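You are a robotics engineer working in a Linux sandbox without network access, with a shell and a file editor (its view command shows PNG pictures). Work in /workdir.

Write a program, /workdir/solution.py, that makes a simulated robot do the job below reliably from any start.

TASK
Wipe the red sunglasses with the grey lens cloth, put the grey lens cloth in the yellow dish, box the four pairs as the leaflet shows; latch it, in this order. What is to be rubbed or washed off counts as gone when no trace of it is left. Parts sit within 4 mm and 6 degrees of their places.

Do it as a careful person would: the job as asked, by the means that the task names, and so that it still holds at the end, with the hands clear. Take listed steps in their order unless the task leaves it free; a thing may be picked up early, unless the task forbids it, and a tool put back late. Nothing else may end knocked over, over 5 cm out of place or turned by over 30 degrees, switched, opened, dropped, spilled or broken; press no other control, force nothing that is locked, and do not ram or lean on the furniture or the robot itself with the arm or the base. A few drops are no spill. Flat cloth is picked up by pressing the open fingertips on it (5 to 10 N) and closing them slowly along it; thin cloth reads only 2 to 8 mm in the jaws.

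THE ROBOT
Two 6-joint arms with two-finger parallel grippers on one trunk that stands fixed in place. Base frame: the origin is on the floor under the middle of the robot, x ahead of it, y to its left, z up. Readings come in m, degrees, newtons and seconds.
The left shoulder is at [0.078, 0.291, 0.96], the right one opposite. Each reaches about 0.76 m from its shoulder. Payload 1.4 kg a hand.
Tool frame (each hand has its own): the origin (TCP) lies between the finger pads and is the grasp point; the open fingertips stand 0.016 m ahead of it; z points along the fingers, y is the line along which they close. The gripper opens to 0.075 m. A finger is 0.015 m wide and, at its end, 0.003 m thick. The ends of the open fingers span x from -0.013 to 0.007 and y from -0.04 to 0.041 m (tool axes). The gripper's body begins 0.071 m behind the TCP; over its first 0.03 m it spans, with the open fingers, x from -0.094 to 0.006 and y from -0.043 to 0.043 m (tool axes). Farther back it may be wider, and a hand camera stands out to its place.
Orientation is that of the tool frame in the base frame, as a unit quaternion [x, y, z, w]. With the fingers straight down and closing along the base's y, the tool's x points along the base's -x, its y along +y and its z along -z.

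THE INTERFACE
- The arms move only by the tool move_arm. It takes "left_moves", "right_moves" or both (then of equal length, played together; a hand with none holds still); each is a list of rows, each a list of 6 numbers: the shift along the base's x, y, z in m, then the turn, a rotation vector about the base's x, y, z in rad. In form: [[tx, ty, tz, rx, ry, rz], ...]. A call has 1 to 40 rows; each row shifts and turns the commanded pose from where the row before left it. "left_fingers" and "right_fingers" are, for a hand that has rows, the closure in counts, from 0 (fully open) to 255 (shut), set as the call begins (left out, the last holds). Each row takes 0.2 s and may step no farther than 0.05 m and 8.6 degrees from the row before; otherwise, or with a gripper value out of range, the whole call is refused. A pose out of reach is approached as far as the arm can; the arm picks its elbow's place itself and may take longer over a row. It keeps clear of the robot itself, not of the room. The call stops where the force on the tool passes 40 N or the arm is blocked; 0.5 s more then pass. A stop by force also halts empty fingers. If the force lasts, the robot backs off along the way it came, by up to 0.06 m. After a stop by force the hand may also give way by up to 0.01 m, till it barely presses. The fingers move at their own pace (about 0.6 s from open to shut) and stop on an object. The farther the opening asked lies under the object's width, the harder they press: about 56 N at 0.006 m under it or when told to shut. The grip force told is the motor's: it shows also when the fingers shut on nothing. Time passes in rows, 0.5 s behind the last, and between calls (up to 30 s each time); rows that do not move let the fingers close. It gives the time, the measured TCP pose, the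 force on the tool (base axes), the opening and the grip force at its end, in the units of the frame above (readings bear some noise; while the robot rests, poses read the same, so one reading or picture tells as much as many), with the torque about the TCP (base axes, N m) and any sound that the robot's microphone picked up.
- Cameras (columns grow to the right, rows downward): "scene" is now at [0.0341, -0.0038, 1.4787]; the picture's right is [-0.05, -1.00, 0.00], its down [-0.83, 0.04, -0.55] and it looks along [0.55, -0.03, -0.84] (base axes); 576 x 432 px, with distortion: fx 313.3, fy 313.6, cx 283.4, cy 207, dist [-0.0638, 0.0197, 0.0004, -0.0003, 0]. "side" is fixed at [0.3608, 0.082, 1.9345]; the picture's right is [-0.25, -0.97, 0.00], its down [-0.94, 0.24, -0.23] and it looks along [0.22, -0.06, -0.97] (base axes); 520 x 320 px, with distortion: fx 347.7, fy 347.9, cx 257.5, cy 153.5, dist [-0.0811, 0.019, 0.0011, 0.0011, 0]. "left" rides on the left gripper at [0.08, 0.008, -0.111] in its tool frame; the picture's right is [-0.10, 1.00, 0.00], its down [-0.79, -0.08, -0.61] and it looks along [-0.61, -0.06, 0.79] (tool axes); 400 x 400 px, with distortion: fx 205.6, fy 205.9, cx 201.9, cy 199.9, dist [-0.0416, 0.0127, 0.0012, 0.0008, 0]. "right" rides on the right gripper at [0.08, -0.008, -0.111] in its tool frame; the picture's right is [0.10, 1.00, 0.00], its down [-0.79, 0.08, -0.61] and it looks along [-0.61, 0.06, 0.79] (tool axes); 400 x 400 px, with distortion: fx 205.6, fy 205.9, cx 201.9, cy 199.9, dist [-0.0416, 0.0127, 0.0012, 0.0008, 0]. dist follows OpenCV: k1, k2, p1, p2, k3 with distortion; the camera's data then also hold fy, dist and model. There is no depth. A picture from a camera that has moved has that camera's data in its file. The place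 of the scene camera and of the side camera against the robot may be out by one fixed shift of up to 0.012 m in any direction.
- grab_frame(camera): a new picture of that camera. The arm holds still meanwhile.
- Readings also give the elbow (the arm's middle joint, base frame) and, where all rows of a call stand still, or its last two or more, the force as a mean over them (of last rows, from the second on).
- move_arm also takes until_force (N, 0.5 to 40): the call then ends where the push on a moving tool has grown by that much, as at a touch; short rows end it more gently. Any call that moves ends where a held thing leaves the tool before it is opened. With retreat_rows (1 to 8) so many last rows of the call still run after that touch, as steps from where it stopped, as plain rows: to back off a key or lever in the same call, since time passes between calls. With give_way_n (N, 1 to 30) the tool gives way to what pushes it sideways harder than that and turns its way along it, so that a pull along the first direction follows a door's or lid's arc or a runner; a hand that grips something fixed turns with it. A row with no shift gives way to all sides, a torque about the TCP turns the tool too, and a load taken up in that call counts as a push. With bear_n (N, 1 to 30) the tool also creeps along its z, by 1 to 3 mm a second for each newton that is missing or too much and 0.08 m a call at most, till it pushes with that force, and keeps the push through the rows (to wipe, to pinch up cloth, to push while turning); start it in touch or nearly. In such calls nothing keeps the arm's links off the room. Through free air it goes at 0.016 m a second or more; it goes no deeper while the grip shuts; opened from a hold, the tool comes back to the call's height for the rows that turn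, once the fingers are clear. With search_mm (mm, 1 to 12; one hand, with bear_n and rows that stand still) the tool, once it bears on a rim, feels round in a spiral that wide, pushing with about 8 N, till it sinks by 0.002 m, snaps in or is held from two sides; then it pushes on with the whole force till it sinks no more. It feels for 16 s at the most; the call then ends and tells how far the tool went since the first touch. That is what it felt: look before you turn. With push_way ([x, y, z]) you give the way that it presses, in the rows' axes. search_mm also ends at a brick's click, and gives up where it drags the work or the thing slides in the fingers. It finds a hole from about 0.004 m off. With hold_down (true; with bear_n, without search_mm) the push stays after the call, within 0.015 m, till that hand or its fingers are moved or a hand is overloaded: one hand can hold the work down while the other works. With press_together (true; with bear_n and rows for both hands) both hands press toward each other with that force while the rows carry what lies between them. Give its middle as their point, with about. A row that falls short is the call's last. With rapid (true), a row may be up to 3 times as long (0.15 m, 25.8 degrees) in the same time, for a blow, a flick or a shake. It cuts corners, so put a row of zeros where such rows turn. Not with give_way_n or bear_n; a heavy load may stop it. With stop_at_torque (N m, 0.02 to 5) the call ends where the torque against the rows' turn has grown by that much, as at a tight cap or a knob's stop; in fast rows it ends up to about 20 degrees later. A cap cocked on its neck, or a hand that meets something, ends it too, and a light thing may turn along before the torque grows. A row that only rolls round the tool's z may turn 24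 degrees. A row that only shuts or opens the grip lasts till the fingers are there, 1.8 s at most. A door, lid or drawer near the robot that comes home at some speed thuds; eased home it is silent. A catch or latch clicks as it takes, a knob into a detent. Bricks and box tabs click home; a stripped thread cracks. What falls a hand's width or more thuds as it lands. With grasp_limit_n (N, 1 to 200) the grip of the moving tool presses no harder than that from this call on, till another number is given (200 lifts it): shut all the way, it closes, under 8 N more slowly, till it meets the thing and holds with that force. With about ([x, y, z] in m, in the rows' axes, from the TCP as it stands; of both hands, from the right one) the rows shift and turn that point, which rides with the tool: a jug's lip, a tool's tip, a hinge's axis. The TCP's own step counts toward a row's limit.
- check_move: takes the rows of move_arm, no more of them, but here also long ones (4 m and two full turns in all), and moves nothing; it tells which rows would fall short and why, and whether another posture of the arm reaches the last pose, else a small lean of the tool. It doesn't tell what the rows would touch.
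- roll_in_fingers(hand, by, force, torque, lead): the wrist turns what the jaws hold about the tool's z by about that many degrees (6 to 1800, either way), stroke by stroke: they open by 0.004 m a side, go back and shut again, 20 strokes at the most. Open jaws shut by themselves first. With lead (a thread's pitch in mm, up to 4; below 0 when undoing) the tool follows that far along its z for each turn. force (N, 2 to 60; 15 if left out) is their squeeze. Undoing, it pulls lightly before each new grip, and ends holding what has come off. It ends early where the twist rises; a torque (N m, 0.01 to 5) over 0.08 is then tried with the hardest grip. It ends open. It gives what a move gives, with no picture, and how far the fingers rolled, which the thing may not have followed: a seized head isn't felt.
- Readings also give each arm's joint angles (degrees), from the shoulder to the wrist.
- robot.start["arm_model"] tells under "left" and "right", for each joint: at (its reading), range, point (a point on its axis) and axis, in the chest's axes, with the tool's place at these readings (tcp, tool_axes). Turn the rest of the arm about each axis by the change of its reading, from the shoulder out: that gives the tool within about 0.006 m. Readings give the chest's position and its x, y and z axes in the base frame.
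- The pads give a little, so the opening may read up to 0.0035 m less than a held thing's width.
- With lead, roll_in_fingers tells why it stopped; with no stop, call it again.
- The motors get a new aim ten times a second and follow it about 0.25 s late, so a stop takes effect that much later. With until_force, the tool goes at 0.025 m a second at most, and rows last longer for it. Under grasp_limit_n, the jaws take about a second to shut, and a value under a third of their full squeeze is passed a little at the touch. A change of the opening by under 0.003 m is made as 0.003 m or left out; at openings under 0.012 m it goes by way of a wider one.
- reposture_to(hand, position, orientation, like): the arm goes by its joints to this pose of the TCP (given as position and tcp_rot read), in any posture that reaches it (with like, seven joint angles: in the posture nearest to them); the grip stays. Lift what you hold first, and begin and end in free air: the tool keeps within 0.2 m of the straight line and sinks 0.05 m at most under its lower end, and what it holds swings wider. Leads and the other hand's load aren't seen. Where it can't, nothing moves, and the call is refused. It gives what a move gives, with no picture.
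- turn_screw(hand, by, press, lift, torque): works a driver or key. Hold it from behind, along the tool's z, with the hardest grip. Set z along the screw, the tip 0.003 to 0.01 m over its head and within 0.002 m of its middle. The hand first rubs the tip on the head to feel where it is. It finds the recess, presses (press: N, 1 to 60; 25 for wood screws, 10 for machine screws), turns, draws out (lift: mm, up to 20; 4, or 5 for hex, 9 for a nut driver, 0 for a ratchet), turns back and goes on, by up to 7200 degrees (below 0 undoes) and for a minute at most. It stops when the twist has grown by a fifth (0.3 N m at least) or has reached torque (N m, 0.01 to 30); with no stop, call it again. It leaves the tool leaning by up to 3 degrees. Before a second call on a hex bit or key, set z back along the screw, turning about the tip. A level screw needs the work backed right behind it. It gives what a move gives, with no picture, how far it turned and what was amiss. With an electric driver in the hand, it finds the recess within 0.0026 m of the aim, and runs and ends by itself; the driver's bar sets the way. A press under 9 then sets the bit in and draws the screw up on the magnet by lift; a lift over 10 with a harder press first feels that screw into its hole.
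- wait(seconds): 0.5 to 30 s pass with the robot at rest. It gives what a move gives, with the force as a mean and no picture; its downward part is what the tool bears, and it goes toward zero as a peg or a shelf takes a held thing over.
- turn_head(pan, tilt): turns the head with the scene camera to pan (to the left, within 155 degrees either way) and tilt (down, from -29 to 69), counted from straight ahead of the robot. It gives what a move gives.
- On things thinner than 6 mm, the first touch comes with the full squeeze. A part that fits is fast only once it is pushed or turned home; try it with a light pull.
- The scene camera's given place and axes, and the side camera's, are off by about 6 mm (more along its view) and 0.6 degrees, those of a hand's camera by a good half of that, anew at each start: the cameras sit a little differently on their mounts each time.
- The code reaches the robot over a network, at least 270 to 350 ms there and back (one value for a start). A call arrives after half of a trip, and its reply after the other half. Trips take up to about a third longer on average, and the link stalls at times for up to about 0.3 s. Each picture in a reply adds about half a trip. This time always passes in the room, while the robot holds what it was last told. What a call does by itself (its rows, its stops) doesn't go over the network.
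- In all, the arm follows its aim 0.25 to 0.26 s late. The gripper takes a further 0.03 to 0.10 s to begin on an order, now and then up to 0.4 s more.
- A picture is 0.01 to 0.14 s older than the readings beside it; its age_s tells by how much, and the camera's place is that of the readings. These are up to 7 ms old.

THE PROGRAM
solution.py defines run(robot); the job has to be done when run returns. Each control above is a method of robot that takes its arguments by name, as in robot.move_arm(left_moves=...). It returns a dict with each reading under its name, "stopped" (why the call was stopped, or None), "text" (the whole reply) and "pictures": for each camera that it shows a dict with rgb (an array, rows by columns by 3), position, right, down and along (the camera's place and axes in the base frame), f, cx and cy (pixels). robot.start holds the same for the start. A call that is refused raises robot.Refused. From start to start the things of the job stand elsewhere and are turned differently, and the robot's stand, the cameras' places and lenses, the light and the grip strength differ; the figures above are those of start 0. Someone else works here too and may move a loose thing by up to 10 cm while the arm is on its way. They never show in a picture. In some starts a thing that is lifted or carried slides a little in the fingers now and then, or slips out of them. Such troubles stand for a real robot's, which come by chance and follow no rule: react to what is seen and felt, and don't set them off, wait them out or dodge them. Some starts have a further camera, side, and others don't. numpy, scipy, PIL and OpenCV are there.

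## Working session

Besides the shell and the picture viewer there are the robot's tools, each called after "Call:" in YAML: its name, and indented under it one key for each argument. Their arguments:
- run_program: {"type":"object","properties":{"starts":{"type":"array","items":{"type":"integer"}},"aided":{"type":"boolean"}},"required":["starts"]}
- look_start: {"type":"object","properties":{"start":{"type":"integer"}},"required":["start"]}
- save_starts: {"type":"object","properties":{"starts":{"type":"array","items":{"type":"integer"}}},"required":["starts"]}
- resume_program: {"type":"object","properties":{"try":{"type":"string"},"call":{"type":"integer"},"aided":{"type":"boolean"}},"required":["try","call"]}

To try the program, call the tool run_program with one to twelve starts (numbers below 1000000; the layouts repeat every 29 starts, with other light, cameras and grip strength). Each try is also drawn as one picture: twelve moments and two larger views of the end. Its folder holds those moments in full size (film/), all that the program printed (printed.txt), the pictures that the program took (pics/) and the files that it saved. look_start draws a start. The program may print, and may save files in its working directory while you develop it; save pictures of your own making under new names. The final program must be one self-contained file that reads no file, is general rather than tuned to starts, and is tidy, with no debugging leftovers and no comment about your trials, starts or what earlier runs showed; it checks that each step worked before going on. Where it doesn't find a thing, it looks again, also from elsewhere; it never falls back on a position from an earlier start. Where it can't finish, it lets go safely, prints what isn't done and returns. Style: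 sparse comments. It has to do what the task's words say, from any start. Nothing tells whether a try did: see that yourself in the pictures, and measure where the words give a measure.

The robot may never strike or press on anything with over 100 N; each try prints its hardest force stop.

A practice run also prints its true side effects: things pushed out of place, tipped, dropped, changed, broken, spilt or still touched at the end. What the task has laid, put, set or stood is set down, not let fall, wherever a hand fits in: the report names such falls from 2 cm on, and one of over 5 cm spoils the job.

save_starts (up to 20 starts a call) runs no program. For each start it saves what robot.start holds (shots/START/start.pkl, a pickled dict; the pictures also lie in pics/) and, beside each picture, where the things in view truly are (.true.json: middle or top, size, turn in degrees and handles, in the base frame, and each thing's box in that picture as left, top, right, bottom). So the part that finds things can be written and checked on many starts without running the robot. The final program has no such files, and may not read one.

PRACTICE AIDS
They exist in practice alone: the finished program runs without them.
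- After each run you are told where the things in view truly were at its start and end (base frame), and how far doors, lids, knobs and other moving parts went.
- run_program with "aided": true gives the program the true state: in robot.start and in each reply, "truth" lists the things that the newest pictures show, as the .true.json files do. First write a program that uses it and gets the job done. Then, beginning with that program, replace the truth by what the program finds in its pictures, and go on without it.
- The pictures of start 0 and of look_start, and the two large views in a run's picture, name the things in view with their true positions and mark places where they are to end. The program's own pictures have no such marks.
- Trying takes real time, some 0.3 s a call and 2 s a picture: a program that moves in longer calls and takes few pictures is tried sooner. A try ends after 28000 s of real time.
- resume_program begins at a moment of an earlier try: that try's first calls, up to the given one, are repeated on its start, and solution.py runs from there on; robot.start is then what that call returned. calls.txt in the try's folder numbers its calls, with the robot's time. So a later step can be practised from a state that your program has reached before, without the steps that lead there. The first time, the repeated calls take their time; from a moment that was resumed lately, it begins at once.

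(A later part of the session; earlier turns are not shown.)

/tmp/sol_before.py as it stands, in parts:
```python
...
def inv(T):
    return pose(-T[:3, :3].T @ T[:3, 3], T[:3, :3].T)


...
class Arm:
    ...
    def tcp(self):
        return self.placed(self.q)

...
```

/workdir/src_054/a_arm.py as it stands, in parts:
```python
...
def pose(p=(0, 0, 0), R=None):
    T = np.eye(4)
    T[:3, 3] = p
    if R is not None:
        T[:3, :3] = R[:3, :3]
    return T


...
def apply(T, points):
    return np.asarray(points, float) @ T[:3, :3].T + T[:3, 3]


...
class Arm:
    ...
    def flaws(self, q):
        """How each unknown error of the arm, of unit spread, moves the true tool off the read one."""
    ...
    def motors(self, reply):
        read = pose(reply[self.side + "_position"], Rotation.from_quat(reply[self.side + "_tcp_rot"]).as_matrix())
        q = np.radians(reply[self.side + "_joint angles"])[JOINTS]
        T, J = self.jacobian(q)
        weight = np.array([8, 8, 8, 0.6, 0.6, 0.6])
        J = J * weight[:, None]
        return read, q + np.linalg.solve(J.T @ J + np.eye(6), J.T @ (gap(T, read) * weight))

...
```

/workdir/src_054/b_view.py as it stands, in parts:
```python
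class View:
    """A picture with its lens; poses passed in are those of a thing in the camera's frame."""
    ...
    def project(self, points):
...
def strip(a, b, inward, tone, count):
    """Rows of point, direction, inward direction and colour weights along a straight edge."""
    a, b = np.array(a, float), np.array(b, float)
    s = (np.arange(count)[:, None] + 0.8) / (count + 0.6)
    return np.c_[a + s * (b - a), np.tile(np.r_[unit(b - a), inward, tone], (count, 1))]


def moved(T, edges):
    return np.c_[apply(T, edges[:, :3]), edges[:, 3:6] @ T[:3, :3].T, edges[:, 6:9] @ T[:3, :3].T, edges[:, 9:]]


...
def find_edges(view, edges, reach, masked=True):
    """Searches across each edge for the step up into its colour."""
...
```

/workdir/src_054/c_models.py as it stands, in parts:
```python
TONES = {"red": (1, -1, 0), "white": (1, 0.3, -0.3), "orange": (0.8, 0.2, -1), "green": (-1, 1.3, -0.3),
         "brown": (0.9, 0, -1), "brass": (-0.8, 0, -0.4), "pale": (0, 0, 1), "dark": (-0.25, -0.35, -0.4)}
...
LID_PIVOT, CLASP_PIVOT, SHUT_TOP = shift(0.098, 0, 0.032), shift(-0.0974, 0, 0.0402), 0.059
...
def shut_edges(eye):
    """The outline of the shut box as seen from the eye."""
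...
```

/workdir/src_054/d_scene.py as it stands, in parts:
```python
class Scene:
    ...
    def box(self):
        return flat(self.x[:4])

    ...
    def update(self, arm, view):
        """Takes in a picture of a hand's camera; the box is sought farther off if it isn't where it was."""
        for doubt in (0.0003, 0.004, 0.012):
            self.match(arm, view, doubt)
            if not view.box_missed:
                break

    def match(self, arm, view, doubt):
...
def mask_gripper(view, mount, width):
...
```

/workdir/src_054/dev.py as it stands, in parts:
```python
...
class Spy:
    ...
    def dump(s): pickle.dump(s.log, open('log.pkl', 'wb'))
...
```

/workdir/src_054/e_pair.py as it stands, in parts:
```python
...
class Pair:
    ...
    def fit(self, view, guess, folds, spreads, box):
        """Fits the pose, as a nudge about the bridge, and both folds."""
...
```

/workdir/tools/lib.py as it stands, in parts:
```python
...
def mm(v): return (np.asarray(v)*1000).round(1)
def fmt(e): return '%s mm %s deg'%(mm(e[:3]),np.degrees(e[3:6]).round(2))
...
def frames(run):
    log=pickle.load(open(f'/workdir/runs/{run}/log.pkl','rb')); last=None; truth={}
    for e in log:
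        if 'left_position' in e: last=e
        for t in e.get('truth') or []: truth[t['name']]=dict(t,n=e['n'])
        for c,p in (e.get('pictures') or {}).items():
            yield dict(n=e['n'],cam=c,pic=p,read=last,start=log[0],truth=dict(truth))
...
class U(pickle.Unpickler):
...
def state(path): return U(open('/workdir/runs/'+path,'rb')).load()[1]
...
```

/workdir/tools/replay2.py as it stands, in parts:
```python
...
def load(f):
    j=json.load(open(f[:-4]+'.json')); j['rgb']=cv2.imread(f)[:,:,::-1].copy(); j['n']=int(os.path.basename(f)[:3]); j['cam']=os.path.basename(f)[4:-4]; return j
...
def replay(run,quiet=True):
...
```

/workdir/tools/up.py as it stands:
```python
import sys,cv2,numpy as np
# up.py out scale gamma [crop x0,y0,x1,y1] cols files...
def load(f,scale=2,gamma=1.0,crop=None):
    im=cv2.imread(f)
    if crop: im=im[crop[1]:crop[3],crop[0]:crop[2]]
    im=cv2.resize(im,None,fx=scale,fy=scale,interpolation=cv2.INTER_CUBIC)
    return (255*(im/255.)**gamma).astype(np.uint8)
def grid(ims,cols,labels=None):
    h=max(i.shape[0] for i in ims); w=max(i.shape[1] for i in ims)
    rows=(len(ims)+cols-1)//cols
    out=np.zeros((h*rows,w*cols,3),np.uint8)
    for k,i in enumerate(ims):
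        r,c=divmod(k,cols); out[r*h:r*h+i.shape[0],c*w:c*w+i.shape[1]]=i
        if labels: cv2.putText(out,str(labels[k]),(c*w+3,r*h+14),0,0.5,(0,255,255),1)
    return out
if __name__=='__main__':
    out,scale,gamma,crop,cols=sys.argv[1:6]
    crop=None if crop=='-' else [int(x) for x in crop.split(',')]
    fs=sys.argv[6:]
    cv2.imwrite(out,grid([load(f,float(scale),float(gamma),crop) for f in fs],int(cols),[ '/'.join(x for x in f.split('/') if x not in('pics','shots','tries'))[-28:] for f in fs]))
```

View /tmp/m.png

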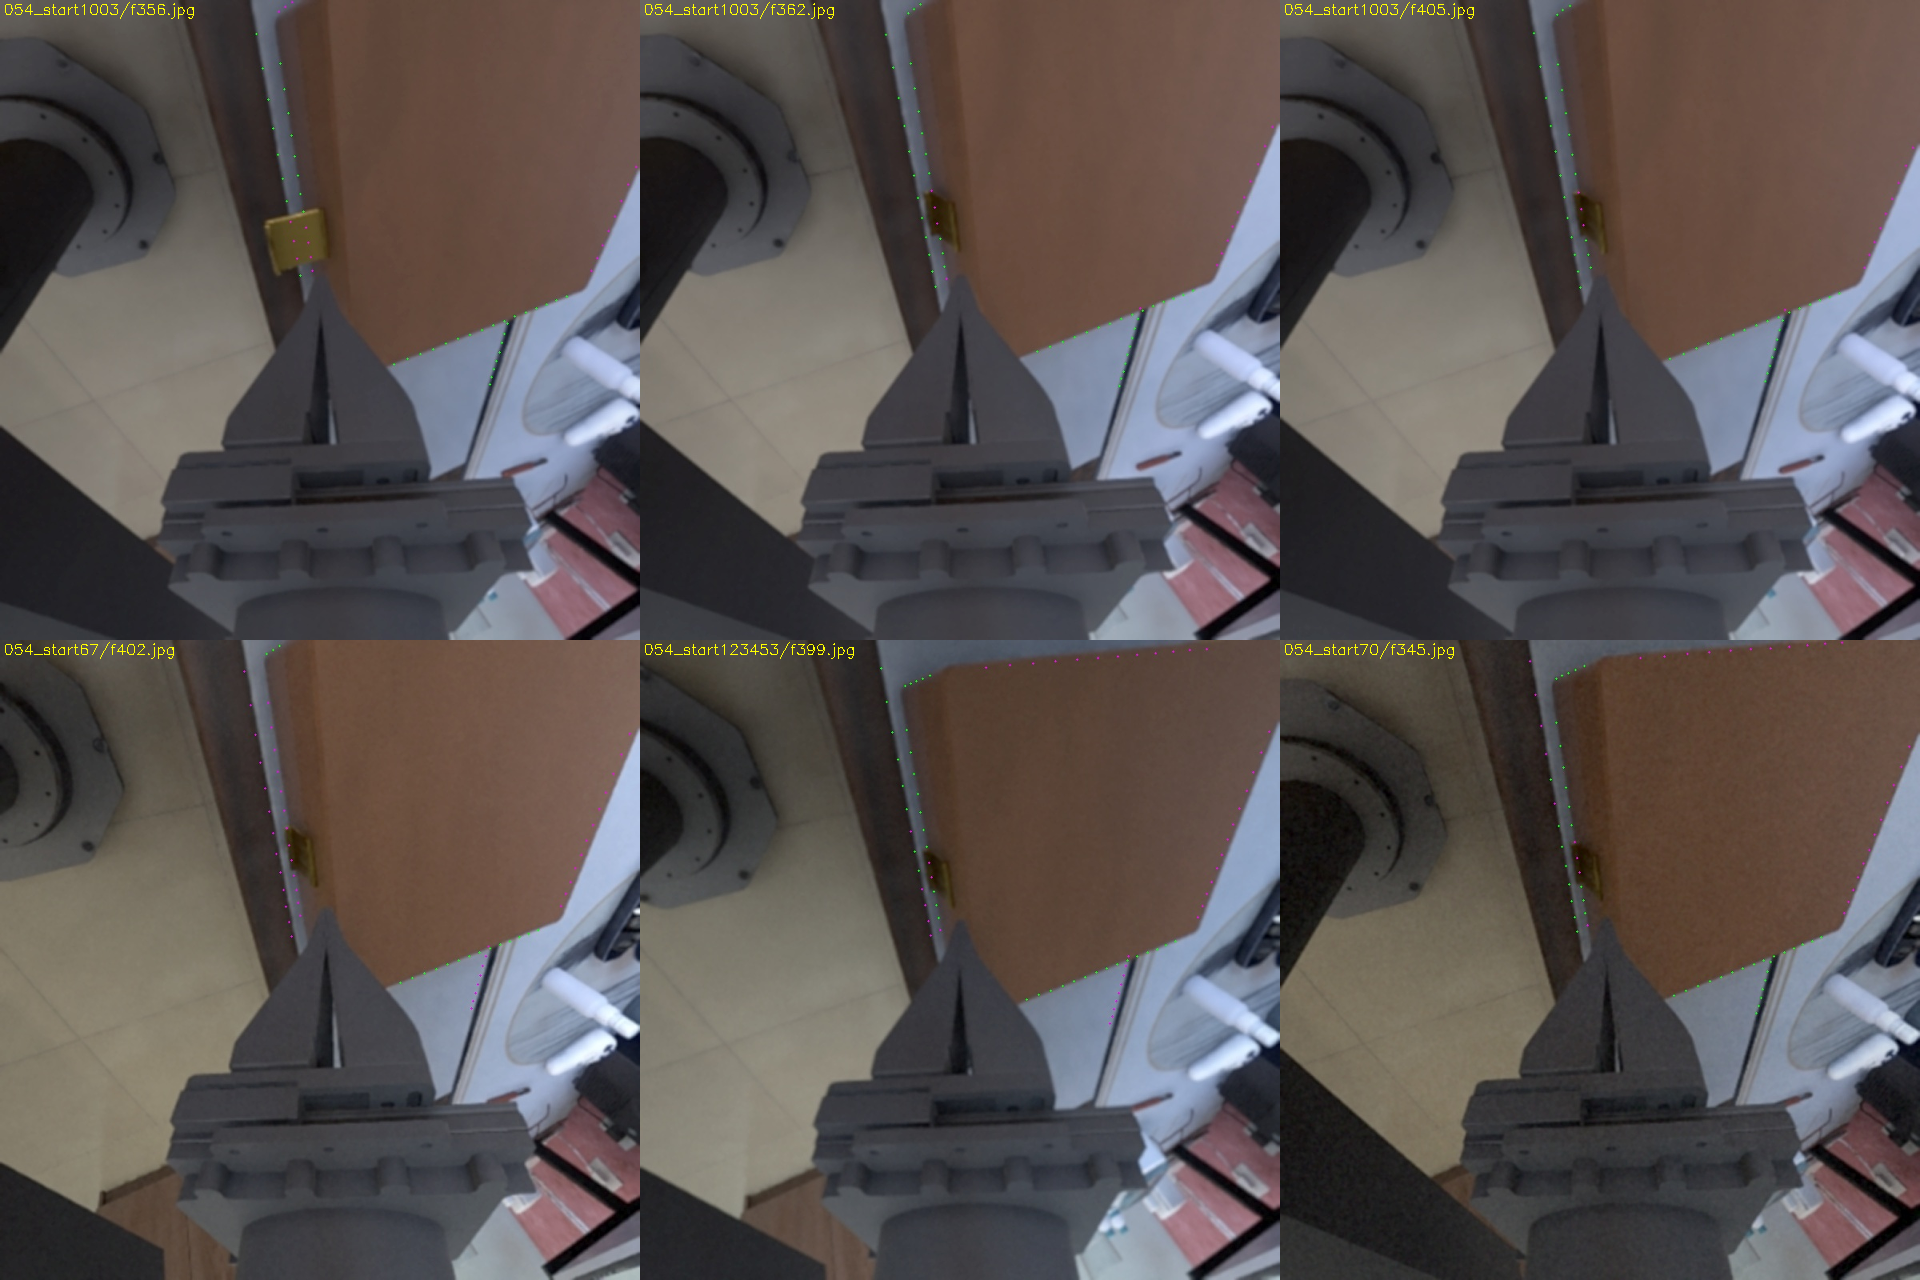

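```bash
cd /workdir/keep054 && python3 ../tools/up.py /tmp/m.png 0.8 1 - 3 054_start73/f315.jpg 054_start73/f317.jpg 054_start73/f358.jpg 054_start271828/f359.jpg 054_start67/f374.jpg 054_start79/f330.jpg; tail -32 054_start73.txt; sed -n 262,300p ../runs/054_start73/calls.txt | tr '\n' ';'
```

```text
223 left w0.004 176/0.79 box 145/190=0.76 
225 left w0.004 154/0.76 box 133/181=0.73 
229 left w0.004 157/0.77 box 133/181=0.73 
237 left w0.075 189/0.81 box 158/202=0.78 
240 right w0.075 48/0.94 box 4/5=0.80 
242 right w0.030 31/0.97 box 0/0=0.00 
248 right w0.004 36/0.97 box 0/0=0.00 
265 right w0.004 81/0.76 box 52/77=0.68 
268 right w0.004 165/0.68 box 163/238=0.68 
270 right w0.004 171/0.66 box 169/254=0.67 
272 right w0.004 115/0.59 box 113/192=0.59 
278 right w0.004 110/0.56 box 108/194=0.56 
285 right w0.075 214/0.76 box 172/238=0.72 
289 left w0.075 121/0.63 box 80/151=0.53 
291 left w0.030 41/0.95 box 0/0=0.00 
297 left w0.004 36/0.80 box 0/0=0.00 
315 left w0.004 150/0.61 box 109/206=0.53 
317 left w0.004 67/0.35 box 26/153=0.17 MISSED
322 left w0.004 42/0.98 box 0/0=0.00 
331 left w0.075 218/0.72 box 168/249=0.67 
334 left w0.075 116/0.64 box 75/139=0.54 
336 left w0.012 50/0.91 box 0/0=0.00 
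343 left w0.004 39/0.87 box 0/0=0.00 
352 left w0.004 152/0.63 box 110/199=0.55 
354 left w0.004 116/0.56 box 75/167=0.45 
356 left w0.004 120/0.58 box 84/165=0.51 
358 left w0.004 80/0.46 box 61/149=0.41 MISSED
360 left w0.004 83/0.48 box 62/148=0.42 MISSED
370 left w0.075 190/0.70 box 130/212=0.61 
373 left w0.058 196/0.66 box 141/237=0.59 
383 left w0.000 48/0.69 box 31/49=0.63  clasp False 5 -5.5
388 left w0.000 55/0.75 box 33/51=0.65  clasp True 19 0.1
262 618.1 s move_arm;263 621.4 s move_arm;264 624.9 s move_arm;265 625.2 s grab_frame;266 627.2 s move_arm;267 632.9 s move_arm;268 635.7 s move_arm;269 639.0 s move_arm;270 639.3 s grab_frame;271 643.1 s move_arm;272 643.5 s grab_frame;273 645.5 s move_arm;274 647.5 s move_arm;275 649.6 s move_arm;276 652.8 s move_arm;277 653.2 s grab_frame;278 656.1 s move_arm;279 658.1 s move_arm;280 660.0 s move_arm;281 661.8 s move_arm;282 667.1 s move_arm;283 667.4 s grab_frame;284 673.0 s move_arm;285 673.3 s grab_frame;286 677.6 s move_arm;287 681.7 s move_arm;288 682.0 s grab_frame;289 687.3 s move_arm;290 687.6 s grab_frame;291 689.6 s move_arm;292 691.4 s move_arm;293 693.1 s move_arm;294 694.5 s move_arm;295 696.8 s move_arm;296 699.2 s move_arm;297 699.5 s grab_frame;298 705.1 s move_arm;299 710.4 s move_arm;300 710.8 s grab_frame;
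```

View /tmp/m.png

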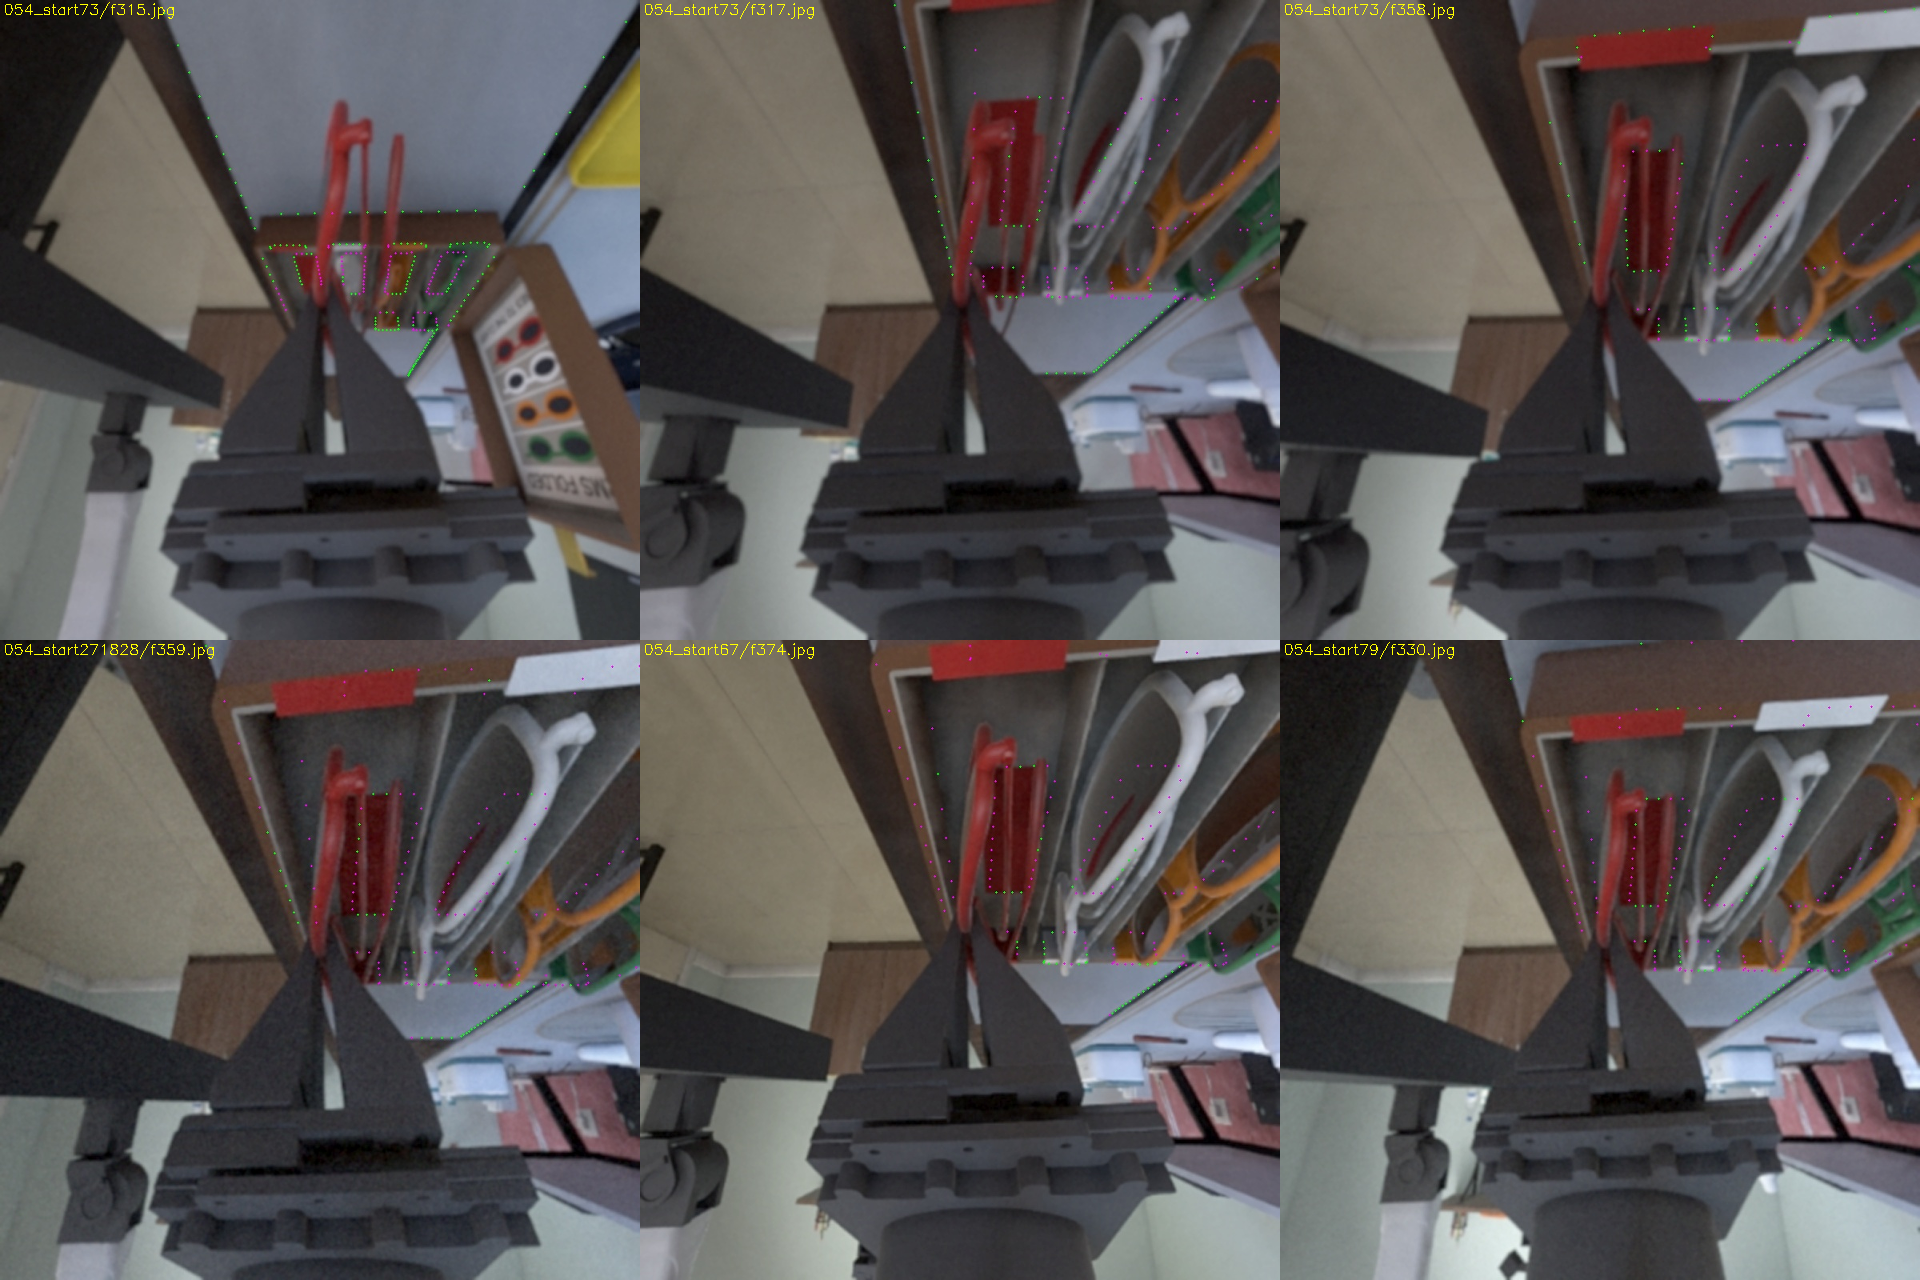

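```bash
cd /workdir && for d in runs/0[45]*; do [ -f $d/log.pkl ] && [ -f $d/state_step8.pkl ] && echo $d; done | tr '\n' ' '; cat > tools/shutset.py <<'E'
from lib import *
import os,copy
out=[]
for run in sorted(glob.glob('/workdir/runs/0[45]*/state_step8.pkl')):
    run=run.split('/')[-2]
    if not os.path.exists('/workdir/runs/%s/log.pkl'%run): continue
    try: n0,J=U(open('/workdir/runs/%s/state_step8.pkl'%run,'rb')).load()
    except Exception as e: print(run,e); continue
    if len(J.left.flaw)!=J.left.flaws(J.left.q).shape[1]: continue
    fs=[(f['pic'],J.left.motors(f['read'])[1],f['truth'].get('brass clasp',{}).get('now')) for f in frames(run) if f['n']>n0 and f['cam']=='left'][:2]
    if len(fs)==2: out.append((run,fs)); print(run,[f[2] for f in fs],mm(J.left.mount[:3,3]))
pickle.dump(out,open('/workdir/keep054/shutset.pkl','wb'))
E
cd tools && python3 shutset.py
```

```text
runs/040_start12 runs/040_start4 runs/042_start10 runs/042_start3 runs/042_start5 runs/044_start8 runs/045_start11 runs/045_start12 runs/045_start3 runs/052_start1004 runs/052_start20005 runs/052_start300006 runs/052_start999997 runs/053_start20005 runs/053_start39 runs/053_start4246 runs/053_start8888 044_start8 [88.6, 0.5] [  75.6    8.3 -107.9]
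045_start11 [88.4, 0.0] [  82.3   10.6 -113.2]
045_start12 [88.6, 0.0] [  82.     9.3 -114.4]
045_start3 [88.8, 0.0] [  80.2    5.2 -114.9]
052_start1004 [88.8, 0.3] [  77.     8.9 -111.8]
052_start20005 [88.6, -0.0] [  76.2    9.1 -107.3]
052_start300006 [88.8, 0.0] [  80.9    5.8 -113.3]
052_start999997 [88.6, 0.0] [  79.2    7.8 -109.9]
053_start20005 [88.2, -0.0] [  76.2    9.2 -107.3]
053_start39 [88.5, -0.0] [  87.3    5.6 -113.7]
053_start4246 [88.6, 0.0] [  81.7   10.3 -115. ]
053_start8888 [88.6, 0.1] [  82.     8.6 -114.1]
```

```bash
cd /workdir/tools && cat > shutcal.py <<'E'
from lib import *
from replay2 import drawn
S=pickle.load(open('/workdir/keep054/shutset.pkl','rb'))
ims=[]
for run,fs in S:
    J=state(run+'/state_step8.pkl'); A=J.left
    for pic,q,ang in fs:
        A.q=q; v=View(pic); mask_gripper(v,A.mount,0); v.pose=A.tcp@A.mount; J.scene.update(A,v)
        e=shut_edges(apply(inv(J.scene.box),v.pose[:3,3])); E=moved(inv(v.pose)@J.scene.box,e)
        sh,fo,t,n=find_edges(v,E,5); r=((t-v.project(E[:,:3]))*n).sum(1)
        o=''
        groups={'frontlow':(e[:,2]<.001)&(e[:,0]<-.096),'rear':e[:,0]>.096,'+y':(e[:,1]>.0879)&(e[:,2]>.0589),'-y':(e[:,1]<-.0879)&(e[:,2]>.0589),'v+':(e[:,1]>.0879)&(abs(e[:,5])>.9)}
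        for k,g in groups.items(): o+=' %s %2d %5.1f'%(k,(g&fo).sum(),np.median(r[g&fo]) if (g&fo).any() else np.nan)
        print('%-16s'%run,v.fit.box,o)
E
python3 shutcal.py 2>&1 | sed 's/np.int64//g'
```

```text
044_start8       ((28), (40))  frontlow  8  -0.1 rear  8  -2.7 +y  0   nan -y 15   0.1 v+  5   0.2
044_start8       ((22), (44))  frontlow 12   2.4 rear  5  -4.9 +y  0   nan -y 15   0.7 v+  5  -2.3
045_start11      ((35), (59))  frontlow  8  -0.1 rear 11  -1.5 +y 15  -0.1 -y 16  -0.1 v+  5   1.7
045_start11      ((35), (63))  frontlow 12   0.1 rear 13  -1.5 +y 16  -0.6 -y 15  -0.1 v+  5   2.0
045_start12      ((37), (56))  frontlow  8  -0.2 rear 11  -1.2 +y 10  -0.1 -y 15  -0.0 v+  5   1.7
045_start12      ((36), (59))  frontlow 12  -0.0 rear 13  -1.3 +y 11  -0.4 -y 15  -0.1 v+  5   2.2
045_start3       ((42), (54))  frontlow  8  -0.5 rear 10  -0.8 +y 11   0.0 -y 15   0.1 v+  5   1.7
045_start3       ((30), (51))  frontlow 13  -0.1 rear 12  -1.0 +y  5  -0.5 -y 14   0.1 v+  5   1.6
052_start1004    ((23), (41))  frontlow  8  -0.1 rear 10  -1.4 +y  0   nan -y 15   0.1 v+  5   2.8
052_start1004    ((27), (45))  frontlow 12  -0.1 rear 12  -0.5 +y  0   nan -y 15   1.3 v+  5   0.1
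052_start20005   ((28), (47))  frontlow  8  -0.0 rear  9  -1.5 +y  6   0.0 -y 15  -0.1 v+  5   2.1
052_start20005   ((21), (47))  frontlow 13   0.2 rear 13  -1.2 +y  0   nan -y 15   1.0 v+  5  -0.1
052_start300006  ((31), (49))  frontlow  8  -0.3 rear  9  -1.3 +y  8   0.0 -y 15  -0.0 v+  5   1.6
052_start300006  ((44), (54))  frontlow 13  -0.1 rear 12  -0.5 +y  7  -0.4 -y 15   0.3 v+  5   1.8
052_start999997  ((28), (48))  frontlow  8  -0.0 rear  9  -1.5 +y  5   0.0 -y 15  -0.2 v+  5   2.1
052_start999997  ((29), (47))  frontlow 12   0.1 rear 11  -1.9 +y  0   nan -y 15   0.3 v+  5  -0.0
053_start20005   ((24), (40))  frontlow  9  -0.0 rear  9  -1.7 +y  0   nan -y 15  -0.1 v+  3   2.8
053_start20005   ((24), (42))  frontlow 12   0.0 rear 10  -1.3 +y  0   nan -y 15   0.9 v+  5   0.1
053_start39      ((46), (56))  frontlow  9  -0.1 rear 10  -0.9 +y 14  -0.0 -y 15   0.0 v+  5   0.9
053_start39      ((53), (65))  frontlow 14  -0.1 rear 14  -0.8 +y 16  -0.1 -y 15  -0.1 v+  5   1.2
053_start4246    ((44), (57))  frontlow  8  -0.1 rear 12  -0.9 +y 11   0.2 -y 15   0.1 v+  5   2.2
053_start4246    ((48), (59))  frontlow 12   0.0 rear 13  -0.8 +y 10  -0.3 -y 15   0.1 v+  5   2.5
053_start8888    ((43), (56))  frontlow  8  -0.1 rear 11  -0.9 +y 12  -0.0 -y 15   0.0 v+  5   1.4
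053_start8888    ((49), (59))  frontlow 12  -0.1 rear 12  -0.6 +y 13  -0.2 -y 15  -0.1 v+  5   1.9
```

```bash
cd /workdir/tools && cat > focal.py <<'E'
import replay2,sys,numpy as np,lib
lib.P=lambda *a:None
base=replay2.load
run=sys.argv[1]; o=run
for k in (0.98,0.99,1,1.01,1.02):
    def load(f):
        j=base(f)
        if j['cam']=='left': j['f']*=k; j['fy']*=k
        return j
    replay2.load=load
    c=[(v.fit.count,A.mount) for J,A,v,p,b in replay2.replay(run) if A.side=='left']
    o+='  %.2f: %d (%d) %s'%(k,sum(x[0] for x in c),sum(x[0] for x in c[-2:]),lib.mm(c[0][1][[0,2],3]))
print(o)
E
time (for s in 67 79 123453 69; do echo 054_start$s; done | xargs -P 2 -I{} sh -c 'OMP_NUM_THREADS=1 python3 focal.py {}')
```

```text
054_start79  0.98: 3262 (93) [  84.  -115.5]  0.99: 3462 (121) [  84.9 -116.8]  1.00: 3491 (138) [  85.7 -118.2]  1.01: 3465 (136) [  86.5 -119.4]  1.02: 3394 (130) [  87.3 -120.6]
054_start67  0.98: 3406 (52) [  73.2 -108.7]  0.99: 3486 (52) [  73.9 -109.9]  1.00: 3516 (59) [  74.6 -111.1]  1.01: 3560 (70) [  75.4 -112.4]  1.02: 3448 (80) [  76.1 -113.6]
054_start123453  0.98: 3271 (45) [  79.7 -111.2]  0.99: 3428 (58) [  80.5 -112.5]  1.00: 3521 (84) [  81.3 -113.8]  1.01: 3498 (85) [  82.1 -115.1]  1.02: 3496 (114) [  82.9 -116.3]
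054_start69  0.98: 3364 (95) [  81.3 -116.9]  0.99: 3590 (124) [  82.2 -118.3]  1.00: 3687 (136) [  83.  -119.6]  1.01: 3655 (136) [  83.9 -120.9]  1.02: 3572 (131) [  84.7 -122.1]
real	1m0.834s
user	1m53.831s
sys	0m5.376s
```

```bash
cd /workdir/tools && cat > shutcal2.py <<'E'
from lib import *
import lib
S=pickle.load(open('/workdir/keep054/shutset.pkl','rb'))
def mk(xf,xr,Y,top,r=0.0):
    def f(eye):
        low,high=np.array([-xf,-Y,0]),np.array([xr,Y,top])
        half, middle, axes = (high-low)/2,(high+low)/2, np.eye(3)
        facing = {(i, s): s * (eye - middle)[i] > half[i] for i in range(3) for s in (-1, 1)}
        edges = []
        for (i, s), seen in facing.items():
            for (j, t), also in facing.items():
                if i != j and seen and not also and (r<1 or 2 in (i,j)):
                    centre, span = middle + (half-r*(2 not in (i,j))) * (s * axes[i] + t * axes[j]), 0.9 * half * axes[3 - i - j]
                    edges.append(strip(centre - span, centre + span, -t * axes[j], TONES["brown"], [17,15,5][3-i-j]))
        return np.concatenate(edges)
    return f
def score(*p):
    lib.shut_edges=mk(*p); g=s=c=0; sur=[]; mn=1
    for run,fs in S[4:]:
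        J=state(run+'/state_step8.pkl'); A=J.left
        for pic,q,ang in fs:
            A.q=q; v=View(pic); mask_gripper(v,A.mount,0); v.pose=A.tcp@A.mount; J.scene.match(A,v,.0003)
            g+=v.fit.box[0]; s+=v.fit.box[1]; c+=v.fit.count; mn=min(mn,v.fit.box[0]/v.fit.box[1])
            if ang>50: sur.append(v.fit.surprise[:6])
    print(mm(p),g,s,'%.2f min %.2f'%(g/s,mn),c,fmt(np.mean(sur,0)),flush=True)
for p in eval(sys.argv[1]): score(*np.array(p)/1000)
E
python3 shutcal2.py "[(96.2,96.2,88,59,0),(96.2,96.2,88,59,1),(96.2,98,88,59,1),(96.2,99,88,59,1),(96.2,96.2,88,60,1),(96.2,96.2,88,61,1),(96.2,97.5,88,60,1),(96.2,97.5,88,61,1),(97,97.5,88,60,1),(95.5,97.5,88,60,1),(96.2,97.5,87,60,1),(96.2,97.5,89,60,1)]"
```

```text
[96.2 96.2 88.  59.   0. ] 562 812 0.69 min 0.45 866 [ 0.5  0.9 -0.3] mm [ 0.   -0.01  0.08] deg
[96.2 96.2 88.  59.   1. ] 637 810 0.79 min 0.57 940 [ 0.6  0.9 -0.3] mm [-0.   -0.01  0.09] deg
[96.2 98.  88.  59.   1. ] 726 805 0.90 min 0.83 1029 [ 0.6  0.9 -0.3] mm [-0.04  0.03  0.08] deg
[96.2 99.  88.  59.   1. ] 725 807 0.90 min 0.81 1029 [ 0.5  0.8 -0.2] mm [ 0.01 -0.04  0.1 ] deg
[96.2 96.2 88.  60.   1. ] 712 804 0.89 min 0.77 1019 [ 0.4  0.8 -0.2] mm [-0.05  0.01  0.03] deg
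[96.2 96.2 88.  61.   1. ] 649 802 0.81 min 0.61 956 [0.2 0.7 0.1] mm [ 0.01 -0.1   0.02] deg
[96.2 97.5 88.  60.   1. ] 728 807 0.90 min 0.82 1036 [ 0.3  0.8 -0. ] mm [-0.01 -0.05  0.03] deg
[96.2 97.5 88.  61.   1. ] 709 803 0.88 min 0.77 992 [0.1 0.6 0.3] mm [ 0.05 -0.19  0.03] deg
[97.  97.5 88.  60.   1. ] 722 808 0.89 min 0.81 1028 [0.1 0.7 0. ] mm [-0.   -0.08  0.04] deg
[95.5 97.5 88.  60.   1. ] 711 803 0.89 min 0.64 1019 [ 0.4  0.8 -0.1] mm [-0.02 -0.04  0.03] deg
[96.2 97.5 87.  60.   1. ] 692 816 0.85 min 0.78 996 [ 0.6  0.2 -0. ] mm [ 0.04 -0.08  0.1 ] deg
[96.2 97.5 89.  60.   1. ] 530 797 0.66 min 0.46 832 [ 0.4  1.  -0.1] mm [ 0.   -0.06  0.05] deg
```

```bash
cd /workdir/tools && python3 shutcal2.py "[(97,97,88,60,1),(97,97,87.6,60,1),(97,97,87.6,60,0),(96.6,96.6,87.6,60,1),(97,97,88,59.5,1),(97.4,97.4,88,59.5,1),(96.2,97.6,87.7,59.7,1),(96.2,97.6,87.7,59.7,0)]"; cd ../keep054; python3 - <<'E'
import cv2,glob,sys,numpy as np
sys.path.insert(0,'../tools')
from lib import *
ims=[]
for d in sorted(glob.glob('054_*/')):
    p,pose_,box,free=pickle.load(open(d+'clasp.pkl','rb'))[1]
    v=View(p); c=v.project(apply(inv(pose_)@box@CLASP_PIVOT,[0,0,-.014]))
    im=cv2.imread(d+'c%03d.jpg'%p['n']); x,y=(c*6).astype(int); ims.append(im[y-200:y+200,x-200:x+200])
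cv2.imwrite('/tmp/m.png',grid(ims,4,[d[9:-1] for d in sorted(glob.glob('054_*/'))]))
E
```

```text
[97. 97. 88. 60.  1.] 726 808 0.90 min 0.82 1033 [ 0.2  0.7 -0. ] mm [-0.03 -0.05  0.03] deg
[97.  97.  87.6 60.   1. ] 721 808 0.89 min 0.77 1027 [ 0.3  0.6 -0.1] mm [-0.01 -0.05  0.06] deg
[97.  97.  87.6 60.   0. ] 648 810 0.80 min 0.69 955 [ 0.2  0.5 -0. ] mm [-0.   -0.06  0.06] deg
[96.6 96.6 87.6 60.   1. ] 730 808 0.90 min 0.83 1036 [ 0.4  0.6 -0.1] mm [-0.04 -0.01  0.05] deg
[97.  97.  88.  59.5  1. ] 733 807 0.91 min 0.82 1040 [ 0.2  0.8 -0.2] mm [-0.05  0.01  0.05] deg
[97.4 97.4 88.  59.5  1. ] 692 807 0.86 min 0.68 999 [ 0.2  0.8 -0.2] mm [-0.04 -0.02  0.06] deg
[96.2 97.6 87.7 59.7  1. ] 721 808 0.89 min 0.81 1024 [ 0.5  0.7 -0.1] mm [-0.01 -0.03  0.07] deg
[96.2 97.6 87.7 59.7  0. ] 663 808 0.82 min 0.75 967 [ 0.5  0.7 -0.1] mm [-0.01 -0.03  0.06] deg
```

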